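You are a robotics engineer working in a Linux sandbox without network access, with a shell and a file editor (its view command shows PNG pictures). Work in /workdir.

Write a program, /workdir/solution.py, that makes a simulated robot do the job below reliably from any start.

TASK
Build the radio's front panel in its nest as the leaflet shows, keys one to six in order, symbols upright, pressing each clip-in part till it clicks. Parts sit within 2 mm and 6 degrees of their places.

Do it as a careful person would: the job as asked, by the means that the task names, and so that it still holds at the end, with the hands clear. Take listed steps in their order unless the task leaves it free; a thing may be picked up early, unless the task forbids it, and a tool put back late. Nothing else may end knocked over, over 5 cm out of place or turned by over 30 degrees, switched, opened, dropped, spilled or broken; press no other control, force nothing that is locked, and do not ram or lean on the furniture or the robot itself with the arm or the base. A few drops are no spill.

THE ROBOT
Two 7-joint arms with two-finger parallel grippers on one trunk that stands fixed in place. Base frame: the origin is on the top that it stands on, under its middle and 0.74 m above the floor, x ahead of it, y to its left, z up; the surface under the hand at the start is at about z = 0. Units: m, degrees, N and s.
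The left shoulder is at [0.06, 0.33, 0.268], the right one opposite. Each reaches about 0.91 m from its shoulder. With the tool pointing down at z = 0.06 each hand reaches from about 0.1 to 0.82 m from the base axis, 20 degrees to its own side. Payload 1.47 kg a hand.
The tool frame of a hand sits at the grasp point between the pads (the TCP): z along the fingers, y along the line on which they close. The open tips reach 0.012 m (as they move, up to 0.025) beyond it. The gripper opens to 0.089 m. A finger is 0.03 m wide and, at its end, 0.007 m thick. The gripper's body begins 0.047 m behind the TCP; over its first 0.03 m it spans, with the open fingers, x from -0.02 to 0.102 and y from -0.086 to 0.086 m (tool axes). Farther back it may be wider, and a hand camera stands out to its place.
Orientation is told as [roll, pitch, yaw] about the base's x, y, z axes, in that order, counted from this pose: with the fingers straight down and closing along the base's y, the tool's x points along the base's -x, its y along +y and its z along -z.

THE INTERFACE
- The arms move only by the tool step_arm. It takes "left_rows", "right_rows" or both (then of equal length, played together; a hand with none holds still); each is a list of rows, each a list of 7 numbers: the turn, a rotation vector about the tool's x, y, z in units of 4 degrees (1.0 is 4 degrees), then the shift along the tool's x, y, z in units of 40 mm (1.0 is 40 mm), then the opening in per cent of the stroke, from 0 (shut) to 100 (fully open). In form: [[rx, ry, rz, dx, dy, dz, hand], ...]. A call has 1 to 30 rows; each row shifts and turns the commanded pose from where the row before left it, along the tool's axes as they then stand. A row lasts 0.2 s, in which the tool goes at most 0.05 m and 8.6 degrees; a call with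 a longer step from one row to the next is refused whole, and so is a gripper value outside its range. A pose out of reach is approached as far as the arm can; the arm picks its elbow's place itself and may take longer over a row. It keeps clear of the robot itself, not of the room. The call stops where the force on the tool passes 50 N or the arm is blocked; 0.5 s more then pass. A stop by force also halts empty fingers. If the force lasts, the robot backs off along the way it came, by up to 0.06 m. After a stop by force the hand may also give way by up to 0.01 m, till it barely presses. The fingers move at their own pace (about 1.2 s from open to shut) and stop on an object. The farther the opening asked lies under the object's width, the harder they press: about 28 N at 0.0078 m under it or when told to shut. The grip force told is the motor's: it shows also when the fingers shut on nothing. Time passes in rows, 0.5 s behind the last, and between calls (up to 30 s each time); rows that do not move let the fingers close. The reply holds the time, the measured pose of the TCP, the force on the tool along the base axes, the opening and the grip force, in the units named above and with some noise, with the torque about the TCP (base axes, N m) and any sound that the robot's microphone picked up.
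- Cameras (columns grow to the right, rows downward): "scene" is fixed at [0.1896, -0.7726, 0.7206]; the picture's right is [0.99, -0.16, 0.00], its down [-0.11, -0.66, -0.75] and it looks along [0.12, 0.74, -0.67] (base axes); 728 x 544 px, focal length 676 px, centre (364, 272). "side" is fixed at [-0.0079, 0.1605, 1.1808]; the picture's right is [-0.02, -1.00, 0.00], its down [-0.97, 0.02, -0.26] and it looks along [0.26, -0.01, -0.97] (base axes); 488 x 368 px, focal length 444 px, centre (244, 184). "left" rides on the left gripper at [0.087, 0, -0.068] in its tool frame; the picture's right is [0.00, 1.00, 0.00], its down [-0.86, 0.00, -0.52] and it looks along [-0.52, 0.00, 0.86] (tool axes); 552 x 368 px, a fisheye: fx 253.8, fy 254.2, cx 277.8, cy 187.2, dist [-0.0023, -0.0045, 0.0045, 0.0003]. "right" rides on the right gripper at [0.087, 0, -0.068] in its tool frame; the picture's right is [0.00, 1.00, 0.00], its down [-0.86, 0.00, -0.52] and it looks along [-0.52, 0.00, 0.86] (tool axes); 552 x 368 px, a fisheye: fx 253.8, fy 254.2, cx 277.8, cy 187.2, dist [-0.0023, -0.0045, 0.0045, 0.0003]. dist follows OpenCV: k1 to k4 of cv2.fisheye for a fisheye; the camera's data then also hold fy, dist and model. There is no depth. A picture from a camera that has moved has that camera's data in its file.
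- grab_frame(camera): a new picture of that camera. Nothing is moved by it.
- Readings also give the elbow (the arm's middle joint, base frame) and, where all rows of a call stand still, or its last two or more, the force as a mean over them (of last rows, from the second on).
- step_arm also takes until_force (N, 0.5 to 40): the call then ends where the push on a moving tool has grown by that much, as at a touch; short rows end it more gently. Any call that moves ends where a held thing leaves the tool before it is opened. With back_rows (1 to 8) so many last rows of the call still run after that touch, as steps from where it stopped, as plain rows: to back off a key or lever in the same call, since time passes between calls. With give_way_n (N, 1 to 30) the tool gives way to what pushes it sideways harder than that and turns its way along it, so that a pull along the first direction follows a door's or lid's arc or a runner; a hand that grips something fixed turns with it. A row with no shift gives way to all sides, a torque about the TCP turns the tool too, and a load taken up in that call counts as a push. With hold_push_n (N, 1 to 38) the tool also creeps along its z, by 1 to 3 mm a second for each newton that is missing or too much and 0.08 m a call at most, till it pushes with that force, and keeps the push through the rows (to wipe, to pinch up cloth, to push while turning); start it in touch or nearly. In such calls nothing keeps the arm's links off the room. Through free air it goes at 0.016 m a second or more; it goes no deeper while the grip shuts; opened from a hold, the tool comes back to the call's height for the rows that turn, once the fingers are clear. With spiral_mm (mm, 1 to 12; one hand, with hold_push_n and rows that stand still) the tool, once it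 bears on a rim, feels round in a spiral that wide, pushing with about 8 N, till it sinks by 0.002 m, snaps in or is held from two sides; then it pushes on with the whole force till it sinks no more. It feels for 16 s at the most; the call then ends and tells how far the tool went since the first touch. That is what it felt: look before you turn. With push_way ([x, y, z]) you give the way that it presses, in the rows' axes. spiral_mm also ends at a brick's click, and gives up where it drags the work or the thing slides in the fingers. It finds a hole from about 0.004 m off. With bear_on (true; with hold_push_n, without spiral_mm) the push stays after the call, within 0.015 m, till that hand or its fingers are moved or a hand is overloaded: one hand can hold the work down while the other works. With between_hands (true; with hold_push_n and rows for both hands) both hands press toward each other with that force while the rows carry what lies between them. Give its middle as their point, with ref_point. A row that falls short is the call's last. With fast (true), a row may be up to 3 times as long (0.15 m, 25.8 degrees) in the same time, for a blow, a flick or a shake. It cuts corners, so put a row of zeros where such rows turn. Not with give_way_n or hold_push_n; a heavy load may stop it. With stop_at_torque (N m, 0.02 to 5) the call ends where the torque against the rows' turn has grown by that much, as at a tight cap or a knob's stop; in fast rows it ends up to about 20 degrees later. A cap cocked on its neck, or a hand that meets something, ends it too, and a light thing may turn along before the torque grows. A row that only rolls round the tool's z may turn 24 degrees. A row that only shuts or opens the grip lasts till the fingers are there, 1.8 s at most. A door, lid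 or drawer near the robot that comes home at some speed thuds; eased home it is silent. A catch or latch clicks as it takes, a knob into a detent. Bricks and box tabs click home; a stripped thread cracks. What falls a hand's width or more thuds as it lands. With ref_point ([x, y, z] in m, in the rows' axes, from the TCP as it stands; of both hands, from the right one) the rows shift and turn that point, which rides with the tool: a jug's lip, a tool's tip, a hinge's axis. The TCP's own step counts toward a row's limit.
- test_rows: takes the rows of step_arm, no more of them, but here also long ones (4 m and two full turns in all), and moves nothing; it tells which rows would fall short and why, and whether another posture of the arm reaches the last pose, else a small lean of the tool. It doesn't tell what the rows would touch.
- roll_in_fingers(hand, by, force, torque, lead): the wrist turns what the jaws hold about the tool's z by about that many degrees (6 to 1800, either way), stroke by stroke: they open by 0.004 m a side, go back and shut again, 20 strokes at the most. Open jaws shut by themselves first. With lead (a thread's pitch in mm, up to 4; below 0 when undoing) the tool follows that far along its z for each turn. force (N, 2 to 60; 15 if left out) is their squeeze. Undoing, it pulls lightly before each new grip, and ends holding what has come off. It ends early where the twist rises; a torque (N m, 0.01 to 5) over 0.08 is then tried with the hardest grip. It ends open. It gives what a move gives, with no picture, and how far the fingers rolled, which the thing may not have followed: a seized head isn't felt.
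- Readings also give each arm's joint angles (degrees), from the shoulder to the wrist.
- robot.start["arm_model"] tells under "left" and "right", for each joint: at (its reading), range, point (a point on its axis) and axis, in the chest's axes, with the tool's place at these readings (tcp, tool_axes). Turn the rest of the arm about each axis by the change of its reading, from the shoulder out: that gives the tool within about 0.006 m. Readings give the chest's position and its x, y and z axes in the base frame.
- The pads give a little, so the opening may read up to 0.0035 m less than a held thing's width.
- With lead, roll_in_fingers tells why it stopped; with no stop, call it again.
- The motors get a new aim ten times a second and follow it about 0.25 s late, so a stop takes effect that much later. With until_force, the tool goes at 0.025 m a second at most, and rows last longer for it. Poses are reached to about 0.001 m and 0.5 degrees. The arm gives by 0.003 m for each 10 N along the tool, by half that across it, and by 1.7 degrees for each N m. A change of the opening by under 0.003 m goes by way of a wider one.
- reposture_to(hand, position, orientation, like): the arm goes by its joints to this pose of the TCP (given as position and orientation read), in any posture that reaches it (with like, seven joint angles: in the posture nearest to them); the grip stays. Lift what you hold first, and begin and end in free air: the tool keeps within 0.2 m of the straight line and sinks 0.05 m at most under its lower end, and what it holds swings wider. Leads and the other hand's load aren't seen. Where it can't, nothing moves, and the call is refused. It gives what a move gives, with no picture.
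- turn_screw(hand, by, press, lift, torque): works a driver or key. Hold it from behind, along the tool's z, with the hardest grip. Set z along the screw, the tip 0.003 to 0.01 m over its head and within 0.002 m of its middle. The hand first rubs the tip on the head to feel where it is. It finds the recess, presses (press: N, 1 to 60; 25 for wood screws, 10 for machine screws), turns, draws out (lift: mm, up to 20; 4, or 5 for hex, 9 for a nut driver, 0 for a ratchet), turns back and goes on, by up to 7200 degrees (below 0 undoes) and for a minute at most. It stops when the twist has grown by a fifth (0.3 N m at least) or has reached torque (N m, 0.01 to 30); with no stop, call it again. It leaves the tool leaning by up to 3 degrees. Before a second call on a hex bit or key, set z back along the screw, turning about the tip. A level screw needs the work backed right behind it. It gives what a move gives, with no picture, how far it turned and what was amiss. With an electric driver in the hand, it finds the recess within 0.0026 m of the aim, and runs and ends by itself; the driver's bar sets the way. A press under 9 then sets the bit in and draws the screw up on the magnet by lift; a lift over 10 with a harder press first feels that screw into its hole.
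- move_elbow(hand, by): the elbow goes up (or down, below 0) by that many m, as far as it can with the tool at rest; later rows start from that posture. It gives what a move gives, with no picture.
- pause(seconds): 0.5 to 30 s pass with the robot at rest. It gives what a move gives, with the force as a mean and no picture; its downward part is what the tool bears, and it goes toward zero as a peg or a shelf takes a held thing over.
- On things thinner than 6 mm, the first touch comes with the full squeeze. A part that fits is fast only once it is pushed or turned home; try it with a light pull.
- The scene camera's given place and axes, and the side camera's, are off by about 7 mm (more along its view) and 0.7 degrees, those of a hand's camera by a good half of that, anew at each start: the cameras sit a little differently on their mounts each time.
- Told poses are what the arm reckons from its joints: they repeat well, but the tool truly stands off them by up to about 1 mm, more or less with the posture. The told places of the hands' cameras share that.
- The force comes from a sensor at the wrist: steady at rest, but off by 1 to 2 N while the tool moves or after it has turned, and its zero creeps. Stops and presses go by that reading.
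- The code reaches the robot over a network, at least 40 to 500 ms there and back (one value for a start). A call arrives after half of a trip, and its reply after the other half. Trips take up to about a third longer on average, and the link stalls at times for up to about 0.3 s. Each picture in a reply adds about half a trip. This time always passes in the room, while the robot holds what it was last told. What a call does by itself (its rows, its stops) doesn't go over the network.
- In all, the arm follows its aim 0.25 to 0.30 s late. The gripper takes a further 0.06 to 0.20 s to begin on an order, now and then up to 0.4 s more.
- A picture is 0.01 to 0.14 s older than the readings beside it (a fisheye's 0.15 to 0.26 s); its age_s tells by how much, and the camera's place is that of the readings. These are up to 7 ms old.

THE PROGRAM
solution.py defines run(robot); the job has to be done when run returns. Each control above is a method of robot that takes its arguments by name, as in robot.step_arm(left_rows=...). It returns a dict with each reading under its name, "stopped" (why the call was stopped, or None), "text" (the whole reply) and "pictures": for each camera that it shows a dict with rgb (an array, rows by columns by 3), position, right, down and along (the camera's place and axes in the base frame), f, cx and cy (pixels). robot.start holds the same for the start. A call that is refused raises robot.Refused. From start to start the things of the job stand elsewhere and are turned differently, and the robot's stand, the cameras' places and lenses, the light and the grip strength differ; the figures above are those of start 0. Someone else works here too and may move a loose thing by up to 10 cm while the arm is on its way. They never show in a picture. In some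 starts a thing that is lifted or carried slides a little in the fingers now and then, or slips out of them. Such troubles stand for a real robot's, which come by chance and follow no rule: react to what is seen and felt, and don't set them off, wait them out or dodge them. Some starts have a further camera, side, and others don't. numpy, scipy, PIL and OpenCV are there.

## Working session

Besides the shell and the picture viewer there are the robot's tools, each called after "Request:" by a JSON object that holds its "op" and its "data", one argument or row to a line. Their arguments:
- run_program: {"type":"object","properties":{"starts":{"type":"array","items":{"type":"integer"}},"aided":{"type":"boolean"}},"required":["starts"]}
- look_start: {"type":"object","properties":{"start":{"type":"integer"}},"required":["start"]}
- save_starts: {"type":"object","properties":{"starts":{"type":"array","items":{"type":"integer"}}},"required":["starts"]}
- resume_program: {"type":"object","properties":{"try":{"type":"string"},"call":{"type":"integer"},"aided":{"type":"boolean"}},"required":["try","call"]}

Start 0 reads:
t: 0.0
left_position: [0.4286, 0.1739, 0.2718]
left_orientation: [0.0, 0.0, -0.1]
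left_contact_force: [0.0, 0.0, 0.0]
left_moment: [0.0, 0.0, 0.0]
left_finger_gap: 0.0887
left_grasp_force: 0.1
left_joint angles: [39.0, -15.3, -14.5, 125.0, -4.0, 69.9, -153.6]
left_elbow: [0.0471, 0.3582, 0.5638]
right_position: [0.4379, -0.1481, 0.2626]
right_orientation: [0.0, 0.0, 0.0]
right_contact_force: [0.0, 0.0, 0.0]
right_moment: [0.0, 0.0, 0.0]
right_finger_gap: 0.0887
right_grasp_force: 0.1
right_joint angles: [83.4, -18.3, -51.7, 122.3, -15.2, 70.0, -141.6]
right_elbow: [0.094, -0.395, 0.5561]
chest position: [-0.0, -0.0, 0.268]
chest axes: [[1.0, -0.0004, 0.0], [0.0004, 1.0, 0.0], [0.0, 0.0, 1.0]]
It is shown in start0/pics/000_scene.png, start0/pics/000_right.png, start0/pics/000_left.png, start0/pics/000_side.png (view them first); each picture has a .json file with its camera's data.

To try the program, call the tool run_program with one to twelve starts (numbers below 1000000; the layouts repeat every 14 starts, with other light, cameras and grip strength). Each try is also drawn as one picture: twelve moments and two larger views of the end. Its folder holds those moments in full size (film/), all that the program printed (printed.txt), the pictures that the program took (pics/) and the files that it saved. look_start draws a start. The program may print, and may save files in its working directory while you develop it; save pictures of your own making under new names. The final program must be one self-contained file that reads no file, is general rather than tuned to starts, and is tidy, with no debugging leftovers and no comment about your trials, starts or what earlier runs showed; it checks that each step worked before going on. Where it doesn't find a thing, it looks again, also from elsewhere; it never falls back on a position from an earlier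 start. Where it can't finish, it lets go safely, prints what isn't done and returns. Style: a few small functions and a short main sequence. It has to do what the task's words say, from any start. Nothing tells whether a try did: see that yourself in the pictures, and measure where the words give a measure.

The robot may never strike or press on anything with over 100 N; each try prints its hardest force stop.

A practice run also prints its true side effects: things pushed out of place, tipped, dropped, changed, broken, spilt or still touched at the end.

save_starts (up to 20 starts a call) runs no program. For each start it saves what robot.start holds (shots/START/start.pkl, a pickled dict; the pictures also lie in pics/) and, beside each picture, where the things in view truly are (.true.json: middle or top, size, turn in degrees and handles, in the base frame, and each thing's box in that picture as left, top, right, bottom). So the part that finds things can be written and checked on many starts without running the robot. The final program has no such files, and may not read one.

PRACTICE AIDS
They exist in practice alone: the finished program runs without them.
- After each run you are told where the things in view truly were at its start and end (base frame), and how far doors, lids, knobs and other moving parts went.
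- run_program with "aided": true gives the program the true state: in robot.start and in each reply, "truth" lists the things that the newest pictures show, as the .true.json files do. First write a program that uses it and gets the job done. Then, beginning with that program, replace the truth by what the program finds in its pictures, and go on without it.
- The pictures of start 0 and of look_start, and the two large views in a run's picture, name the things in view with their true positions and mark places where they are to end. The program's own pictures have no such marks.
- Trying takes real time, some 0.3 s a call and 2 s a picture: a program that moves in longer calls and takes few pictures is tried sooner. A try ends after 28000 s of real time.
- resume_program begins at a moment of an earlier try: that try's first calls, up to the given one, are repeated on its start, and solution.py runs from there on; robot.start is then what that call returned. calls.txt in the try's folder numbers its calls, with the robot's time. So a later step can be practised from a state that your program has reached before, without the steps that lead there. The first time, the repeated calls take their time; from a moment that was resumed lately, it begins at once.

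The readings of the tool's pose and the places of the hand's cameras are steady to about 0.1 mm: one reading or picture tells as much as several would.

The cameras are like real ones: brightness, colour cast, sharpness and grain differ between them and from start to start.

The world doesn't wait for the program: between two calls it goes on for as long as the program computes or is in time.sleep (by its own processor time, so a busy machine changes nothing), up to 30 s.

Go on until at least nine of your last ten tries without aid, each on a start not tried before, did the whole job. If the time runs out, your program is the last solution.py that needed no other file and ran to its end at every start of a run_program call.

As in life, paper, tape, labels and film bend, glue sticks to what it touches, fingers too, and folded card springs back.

```bash
cd /workdir; ls -laR . | head -60; for f in start0/pics/*.json; do echo $f; cat $f; echo; done; nproc; free -g; python3 -c "import cv2, numpy, scipy, sys; print(cv2.__version__, numpy.__version__, scipy.__version__, sys.version)"
```

```text
.:
total 16
drwxr-xr-x  4 agent agent 4096 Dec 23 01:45 .
drwxr-xr-x 22 root  root  4096 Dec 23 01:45 ..
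drwxr-xr-x  2 agent agent 4096 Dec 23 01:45 pics
drwxr-xr-x  3 agent agent 4096 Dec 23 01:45 start0

./pics:
total 8
drwxr-xr-x 2 agent agent 4096 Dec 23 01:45 .
drwxr-xr-x 4 agent agent 4096 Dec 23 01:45 ..

./start0:
total 12
drwxr-xr-x 3 agent agent 4096 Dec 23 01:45 .
drwxr-xr-x 4 agent agent 4096 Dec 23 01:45 ..
drwxr-xr-x 2 agent agent 4096 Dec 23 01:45 pics

./start0/pics:
total 1380
drwxr-xr-x 2 agent agent   4096 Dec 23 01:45 .
drwxr-xr-x 3 agent agent   4096 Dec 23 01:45 ..
-rw-r--r-- 1 agent agent    274 Jan  1  1970 000_left.json
-rw-r--r-- 1 agent agent 336626 Jan  1  1970 000_left.png
-rw-r--r-- 1 agent agent    271 Jan  1  1970 000_right.json
-rw-r--r-- 1 agent agent 279142 Jan  1  1970 000_right.png
-rw-r--r-- 1 agent agent    198 Jan  1  1970 000_scene.json
-rw-r--r-- 1 agent agent 466722 Jan  1  1970 000_scene.png
-rw-r--r-- 1 agent agent    198 Jan  1  1970 000_side.json
-rw-r--r-- 1 agent agent 296961 Jan  1  1970 000_side.png
start0/pics/000_left.json
{"position": [0.3427, 0.1741, 0.3401], "right": [0.0014, 1.0, -0.0022], "down": [0.8555, -0.0001, 0.5177], "along": [0.5177, -0.0027, -0.8555], "f": 253.8, "cx": 277.8, "cy": 187.2, "fy": 254.2, "dist": [-0.0023, -0.0045, 0.0045, 0.0003], "model": "fisheye", "age_s": 0.228}
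start0/pics/000_right.json
{"position": [0.351, -0.1481, 0.3301], "right": [0.0001, 1.0, -0.0027], "down": [0.8555, 0.0013, 0.5178], "along": [0.5178, -0.0023, -0.8555], "f": 253.8, "cx": 277.8, "cy": 187.2, "fy": 254.2, "dist": [-0.0023, -0.0045, 0.0045, 0.0003], "model": "fisheye", "age_s": 0.2}
start0/pics/000_scene.json
{"position": [0.1896, -0.7726, 0.7206], "right": [0.9867, -0.1626, 0.0], "down": [-0.1083, -0.657, -0.7461], "along": [0.1213, 0.7362, -0.6658], "f": 675.6, "cx": 364.0, "cy": 272.0, "age_s": 0.049}
start0/pics/000_side.json
{"position": [-0.0079, 0.1605, 1.1808], "right": [-0.0207, -0.9998, 0.0], "down": [-0.9662, 0.02, -0.2572], "along": [0.2571, -0.0053, -0.9664], "f": 443.5, "cx": 244.0, "cy": 184.0, "age_s": 0.044}
2
               total        used        free      shared  buff/cache   available
Mem:               3           0           3           0           0           3
Swap:              0           0           0
4.12.0 2.3.5 1.16.1 3.13.15 (main, Aug  5 2026, 12:25:43) [GCC 15.3.0]
```

View /workdir/start0/pics/000_scene.png

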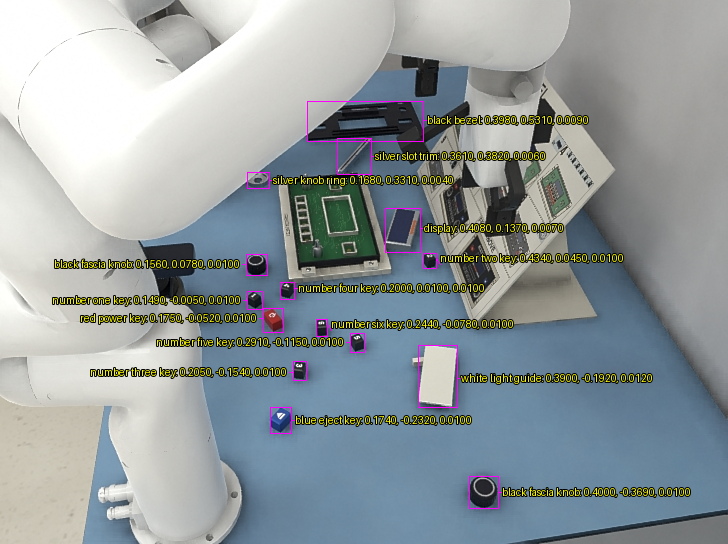

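View /workdir/start0/pics/000_right.png

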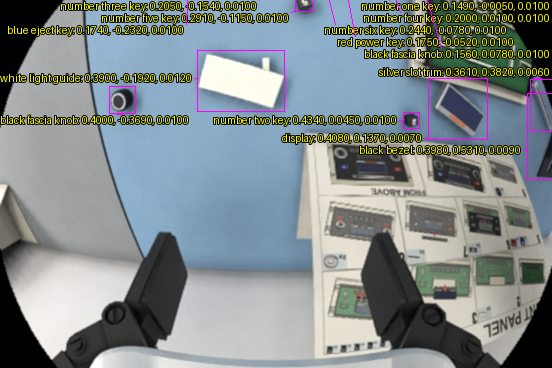

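View /workdir/start0/pics/000_left.png

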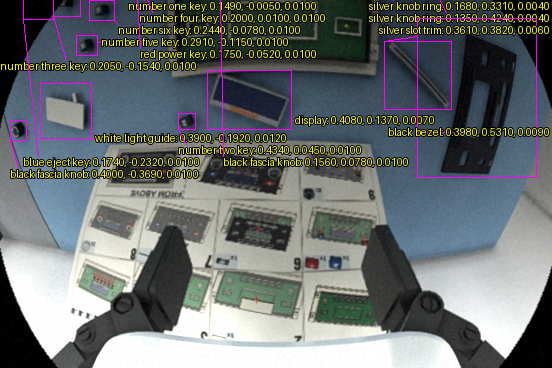

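View /workdir/start0/pics/000_side.png

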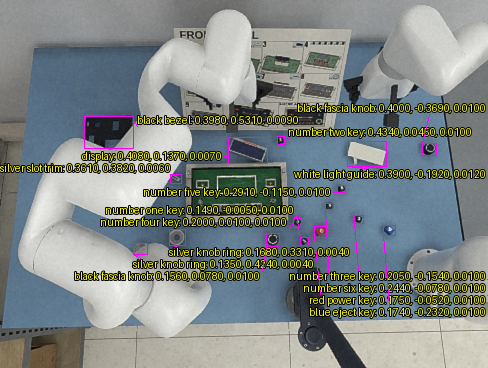

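Request:
{"op": "save_starts", "data": {
  "starts": [0,1,2,3,4,5,6,7,8,9,10,11,12,13]
}}

```text
shots/0: start.pkl, pics/000_scene.true.json, pics/000_right.true.json, pics/000_left.true.json, pics/000_side.true.json
shots/1: start.pkl, pics/000_scene.true.json, pics/000_right.true.json, pics/000_left.true.json, pics/000_side.true.json
shots/2: start.pkl, pics/000_scene.true.json, pics/000_right.true.json, pics/000_left.true.json, pics/000_side.true.json
shots/3: start.pkl, pics/000_scene.true.json, pics/000_right.true.json, pics/000_left.true.json, pics/000_side.true.json
shots/4: start.pkl, pics/000_scene.true.json, pics/000_right.true.json, pics/000_left.true.json, pics/000_side.true.json
shots/5: start.pkl, pics/000_scene.true.json, pics/000_right.true.json, pics/000_left.true.json, pics/000_side.true.json
shots/6: start.pkl, pics/000_scene.true.json, pics/000_right.true.json, pics/000_left.true.json, pics/000_side.true.json
shots/7: start.pkl, pics/000_scene.true.json, pics/000_right.true.json, pics/000_left.true.json, pics/000_side.true.json
shots/8: start.pkl, pics/000_scene.true.json, pics/000_right.true.json, pics/000_left.true.json, pics/000_side.true.json
shots/9: start.pkl, pics/000_scene.true.json, pics/000_right.true.json, pics/000_left.true.json, pics/000_side.true.json
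shots/10: start.pkl, pics/000_scene.true.json, pics/000_right.true.json, pics/000_left.true.json, pics/000_side.true.json
shots/11: start.pkl, pics/000_scene.true.json, pics/000_right.true.json, pics/000_left.true.json, pics/000_side.true.json
shots/12: start.pkl, pics/000_scene.true.json, pics/000_right.true.json, pics/000_left.true.json, pics/000_side.true.json
shots/13: start.pkl, pics/000_scene.true.json, pics/000_right.true.json, pics/000_left.true.json, pics/000_side.true.json
```

```bash
cd /workdir; ls shots/0 shots/0/pics; cat shots/0/pics/000_side.true.json; echo; python3 -c "
import pickle
d=pickle.load(open('shots/0/start.pkl','rb'))
for k,v in d.items():
    if k=='pictures':
        for c,p in v.items(): print(c,{a:(b if a!='rgb' else b.shape) for a,b in p.items()})
    else: print(k,':',v)
"
```

```text
shots/0:
pics
start.pkl

shots/0/pics:
000_left.json
000_left.png
000_left.true.json
000_right.json
000_right.png
000_right.true.json
000_scene.json
000_scene.png
000_scene.true.json
000_side.json
000_side.png
000_side.true.json
{"time_s": 0.0, "things": [{"name": "white light guide", "centre": [0.39, -0.192, 0.012], "size": [0.1, 0.044, 0.004], "yaw": -108.0, "tilt": 0, "foot_top_z": [0.01, 0.014], "box": [347, 141, 386, 166]}, {"name": "silver knob ring", "centre": [0.168, 0.331, 0.004], "size": [0.041, 0.041, 0.008], "yaw": -47.0, "tilt": 0, "foot_top_z": [0.0, 0.008], "box": [169, 229, 185, 245]}, {"name": "silver knob ring", "centre": [0.135, 0.424, 0.004], "size": [0.041, 0.041, 0.008], "yaw": -3.0, "tilt": 0, "foot_top_z": [0.0, 0.008], "box": [133, 243, 147, 254]}, {"name": "display", "centre": [0.408, 0.137, 0.007], "size": [0.1, 0.044, 0.014], "yaw": 68.0, "tilt": 0, "foot_top_z": [0.0, 0.014], "box": [228, 137, 267, 163]}, {"name": "number one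 key", "centre": [0.149, -0.005, 0.01], "size": [0.016, 0.014, 0.019], "yaw": -47.0, "tilt": 0, "foot_top_z": [0.0, 0.019], "box": [300, 237, 308, 245]}, {"name": "number two key", "centre": [0.434, 0.045, 0.01], "size": [0.016, 0.014, 0.019], "yaw": -74.0, "tilt": 0, "foot_top_z": [0.0, 0.019], "box": [277, 136, 284, 144]}, {"name": "number three key", "centre": [0.205, -0.154, 0.01], "size": [0.016, 0.014, 0.019], "yaw": -109.0, "tilt": 0, "foot_top_z": [0.0, 0.019], "box": [354, 215, 363, 223]}, {"name": "number four key", "centre": [0.2, 0.01, 0.01], "size": [0.016, 0.014, 0.019], "yaw": -120.0, "tilt": 0, "foot_top_z": [0.0, 0.019], "box": [293, 218, 301, 227]}, {"name": "number five key", "centre": [0.291, -0.115, 0.01], "size": [0.016, 0.014, 0.019], "yaw": -72.0, "tilt": 0, "foot_top_z": [0.0, 0.019], "box": [337, 185, 345, 192]}, {"name": "number six key", "centre": [0.244, -0.078, 0.01], "size": [0.016, 0.014, 0.019], "yaw": -91.0, "tilt": 0, "foot_top_z": [0.0, 0.019], "box": [325, 203, 333, 209]}, {"name": "red power key", "centre": [0.175, -0.052, 0.01], "size": [0.028, 0.016, 0.019], "yaw": -65.0, "tilt": 0, "foot_top_z": [0.0, 0.019], "box": [314, 226, 327, 237]}, {"name": "blue eject key", "centre": [0.174, -0.232, 0.01], "size": [0.022, 0.016, 0.019], "yaw": 47.0, "tilt": 0, "foot_top_z": [0.0, 0.019], "box": [383, 225, 395, 235]}, {"name": "black bezel", "centre": [0.398, 0.531, 0.009], "size": [0.243, 0.132, 0.017], "yaw": 180.0, "tilt": 0, "foot_top_z": [0.0, 0.017], "box": [84, 116, 133, 148]}, {"name": "silver slot trim", "centre": [0.361, 0.382, 0.006], "size": [0.136, 0.01, 0.012], "yaw": 56.0, "tilt": 0, "foot_top_z": [0.0, 0.012], "box": [170, 174, 181, 183]}, {"name": "black fascia knob", "centre": [0.156, 0.078, 0.01], "size": [0.031, 0.031, 0.019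], "yaw": 6.0, "tilt": 0, "foot_top_z": [0.0, 0.019], "box": [266, 233, 279, 246]}, {"name": "black fascia knob", "centre": [0.4, -0.369, 0.01], "size": [0.031, 0.031, 0.019], "yaw": -71.0, "tilt": 0, "foot_top_z": [0.0, 0.019], "box": [422, 143, 436, 155]}]}
stopped : None
text : t: 0.0
left_position: [0.4286, 0.1739, 0.2718]
left_orientation: [0.0, 0.0, -0.1]
left_contact_force: [0.0, 0.0, 0.0]
left_moment: [0.0, 0.0, 0.0]
left_finger_gap: 0.0887
left_grasp_force: 0.1
left_joint angles: [39.0, -15.3, -14.5, 125.0, -4.0, 69.9, -153.6]
left_elbow: [0.0471, 0.3582, 0.5638]
right_position: [0.4379, -0.1481, 0.2626]
right_orientation: [0.0, 0.0, 0.0]
right_contact_force: [0.0, 0.0, 0.0]
right_moment: [0.0, 0.0, 0.0]
right_finger_gap: 0.0887
right_grasp_force: 0.1
right_joint angles: [83.4, -18.3, -51.7, 122.3, -15.2, 70.0, -141.6]
right_elbow: [0.094, -0.395, 0.5561]
chest position: [-0.0, -0.0, 0.268]
chest axes: [[1.0, -0.0004, 0.0], [0.0004, 1.0, 0.0], [0.0, 0.0, 1.0]]
t : 0.0
left_position : [0.4286, 0.1739, 0.2718]
left_orientation : [0.0, 0.0, -0.1]
left_contact_force : [0.0, 0.0, 0.0]
left_moment : [0.0, 0.0, 0.0]
left_finger_gap : 0.0887
left_grasp_force : 0.1
left_joint angles : [39.0, -15.3, -14.5, 125.0, -4.0, 69.9, -153.6]
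left_elbow : [0.0471, 0.3582, 0.5638]
right_position : [0.4379, -0.1481, 0.2626]
right_orientation : [0.0, 0.0, 0.0]
right_contact_force : [0.0, 0.0, 0.0]
right_moment : [0.0, 0.0, 0.0]
right_finger_gap : 0.0887
right_grasp_force : 0.1
right_joint angles : [83.4, -18.3, -51.7, 122.3, -15.2, 70.0, -141.6]
right_elbow : [0.094, -0.395, 0.5561]
chest position : [-0.0, -0.0, 0.268]
chest axes : [[1.0, -0.0004, 0.0], [0.0004, 1.0, 0.0], [0.0, 0.0, 1.0]]
scene {'position': array([ 0.1896, -0.7726,  0.7206]), 'right': array([ 0.9867, -0.1626,  0.    ]), 'down': array([-0.1083, -0.657 , -0.7461]), 'along': array([ 0.1213,  0.7362, -0.6658]), 'f': 675.6, 'cx': 364.0, 'cy': 272.0, 'age_s': 0.049, 'rgb': (544, 728, 3)}
right {'position': array([ 0.351 , -0.1481,  0.3301]), 'right': array([ 1.0e-04,  1.0e+00, -2.7e-03]), 'down': array([0.8555, 0.0013, 0.5178]), 'along': array([ 0.5178, -0.0023, -0.8555]), 'f': 253.8, 'cx': 277.8, 'cy': 187.2, 'fy': 254.2, 'dist': array([-0.0023, -0.0045,  0.0045,  0.0003]), 'model': 'fisheye', 'age_s': 0.2, 'rgb': (368, 552, 3)}
left {'position': array([0.3427, 0.1741, 0.3401]), 'right': array([ 0.0014,  1.    , -0.0022]), 'down': array([ 8.555e-01, -1.000e-04,  5.177e-01]), 'along': array([ 0.5177, -0.0027, -0.8555]), 'f': 253.8, 'cx': 277.8, 'cy': 187.2, 'fy': 254.2, 'dist': array([-0.0023, -0.0045,  0.0045,  0.0003]), 'model': 'fisheye', 'age_s': 0.228, 'rgb': (368, 552, 3)}
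side {'position': array([-0.0079,  0.1605,  1.1808]), 'right': array([-0.0207, -0.9998,  0.    ]), 'down': array([-0.9662,  0.02  , -0.2572]), 'along': array([ 0.2571, -0.0053, -0.9664]), 'f': 443.5, 'cx': 244.0, 'cy': 184.0, 'age_s': 0.044, 'rgb': (368, 488, 3)}
arm_model : {'left': {'at': [39.03, -15.28, -14.48, 125.03, -4.01, 69.86, -153.64], 'range': [[-175.0, 175.0], [-116.0, 118.0], [-175.0, 175.0], [-3.0, 181.0], [-175.0, 175.0], [-95.0, 178.0], [-175.0, 175.0]], 'point': [[0.06, 0.33, 0.0], [0.06, 0.33, 0.0], [0.0, 0.3786, 0.2827], [0.0464, 0.3579, 0.2961], [0.3606, 0.2078, 0.2506], [0.3606, 0.2078, 0.2506], [0.4286, 0.174, 0.1536]], 'axis': [[0.0, 0.0, -1.0], [0.6297, 0.7769, 0.0], [0.2048, -0.166, -0.9646], [0.4224, 0.904, -0.0659], [-0.8406, 0.4178, 0.3447], [0.4451, 0.8955, -0.0002], [0.0004, 0.0, 1.0]], 'slides': [False, False, False, False, False, False, False], 'tcp': [0.4285, 0.174, 0.0038], 'tool_axes': [[-1.0, 0.0012, 0.0004], [0.0012, 1.0, 0.0], [-0.0004, 0.0, -1.0]]}, 'right': {'at': [83.43, -18.29, -51.73, 122.27, -15.22, 69.99, -141.55], 'range': [[-175.0, 175.0], [-116.0, 118.0], [-175.0, 175.0], [-3.0, 181.0], [-175.0, 175.0], [-95.0, 178.0], [-175.0, 175.0]], 'point': [[0.06, -0.33, 0.0], [0.06, -0.33, 0.0], [0.0495, -0.4213, 0.2782], [0.094, -0.3954, 0.2884], [0.3786, -0.1952, 0.2413], [0.3786, -0.1952, 0.2413], [0.4381, -0.148, 0.1443]], 'axis': [[0.0, 0.0, 1.0], [-0.9934, 0.1145, 0.0], [-0.0359, -0.3118, 0.9495], [-0.53, 0.8114, 0.2464], [0.7356, 0.5844, -0.3426], [-0.6222, 0.7829, -0.0002], [-0.0002, -0.0005, -1.0]], 'slides': [False, False, False, False, False, False, False], 'tcp': [0.438, -0.148, -0.0055], 'tool_axes': [[-1.0, -0.0004, 0.0002], [-0.0004, 1.0, -0.0005], [-0.0002, -0.0005, -1.0]]}}
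```

```bash
cd /workdir; mkdir -p v; python3 -c "
import cv2,numpy as np
ims=[cv2.imread(f'shots/{i}/pics/000_side.png') for i in range(14)]
print([i.shape for i in ims])
ims=[cv2.resize(i,(488,368)) for i in ims]
for k,i in enumerate(ims): cv2.putText(i,str(k),(5,25),0,1,(0,0,255),2)
ims+= [ims[0]*0]*2
cv2.imwrite('v/a.png',np.vstack([np.hstack(ims[r*4:r*4+4]) for r in range(4)]))
ims=[cv2.imread(f'shots/{i}/pics/000_scene.png') for i in range(14)]
print([i.shape for i in ims])
ims=[cv2.resize(i,(488,368)) for i in ims]
for k,i in enumerate(ims): cv2.putText(i,str(k),(5,25),0,1,(0,0,255),2)
ims+= [ims[0]*0]*2
cv2.imwrite('v/b.png',np.vstack([np.hstack(ims[r*4:r*4+4]) for r in range(4)]))
"
```

```text
[(368, 488, 3), (368, 488, 3), (368, 488, 3), (368, 488, 3), (368, 488, 3), (368, 488, 3), (368, 488, 3), (368, 488, 3), (368, 488, 3), (368, 488, 3), (368, 488, 3), (368, 488, 3), (368, 488, 3), (368, 488, 3)]
[(544, 728, 3), (544, 728, 3), (544, 728, 3), (544, 728, 3), (544, 728, 3), (544, 728, 3), (544, 728, 3), (544, 728, 3), (544, 728, 3), (544, 728, 3), (544, 728, 3), (544, 728, 3), (544, 728, 3), (544, 728, 3)]
```

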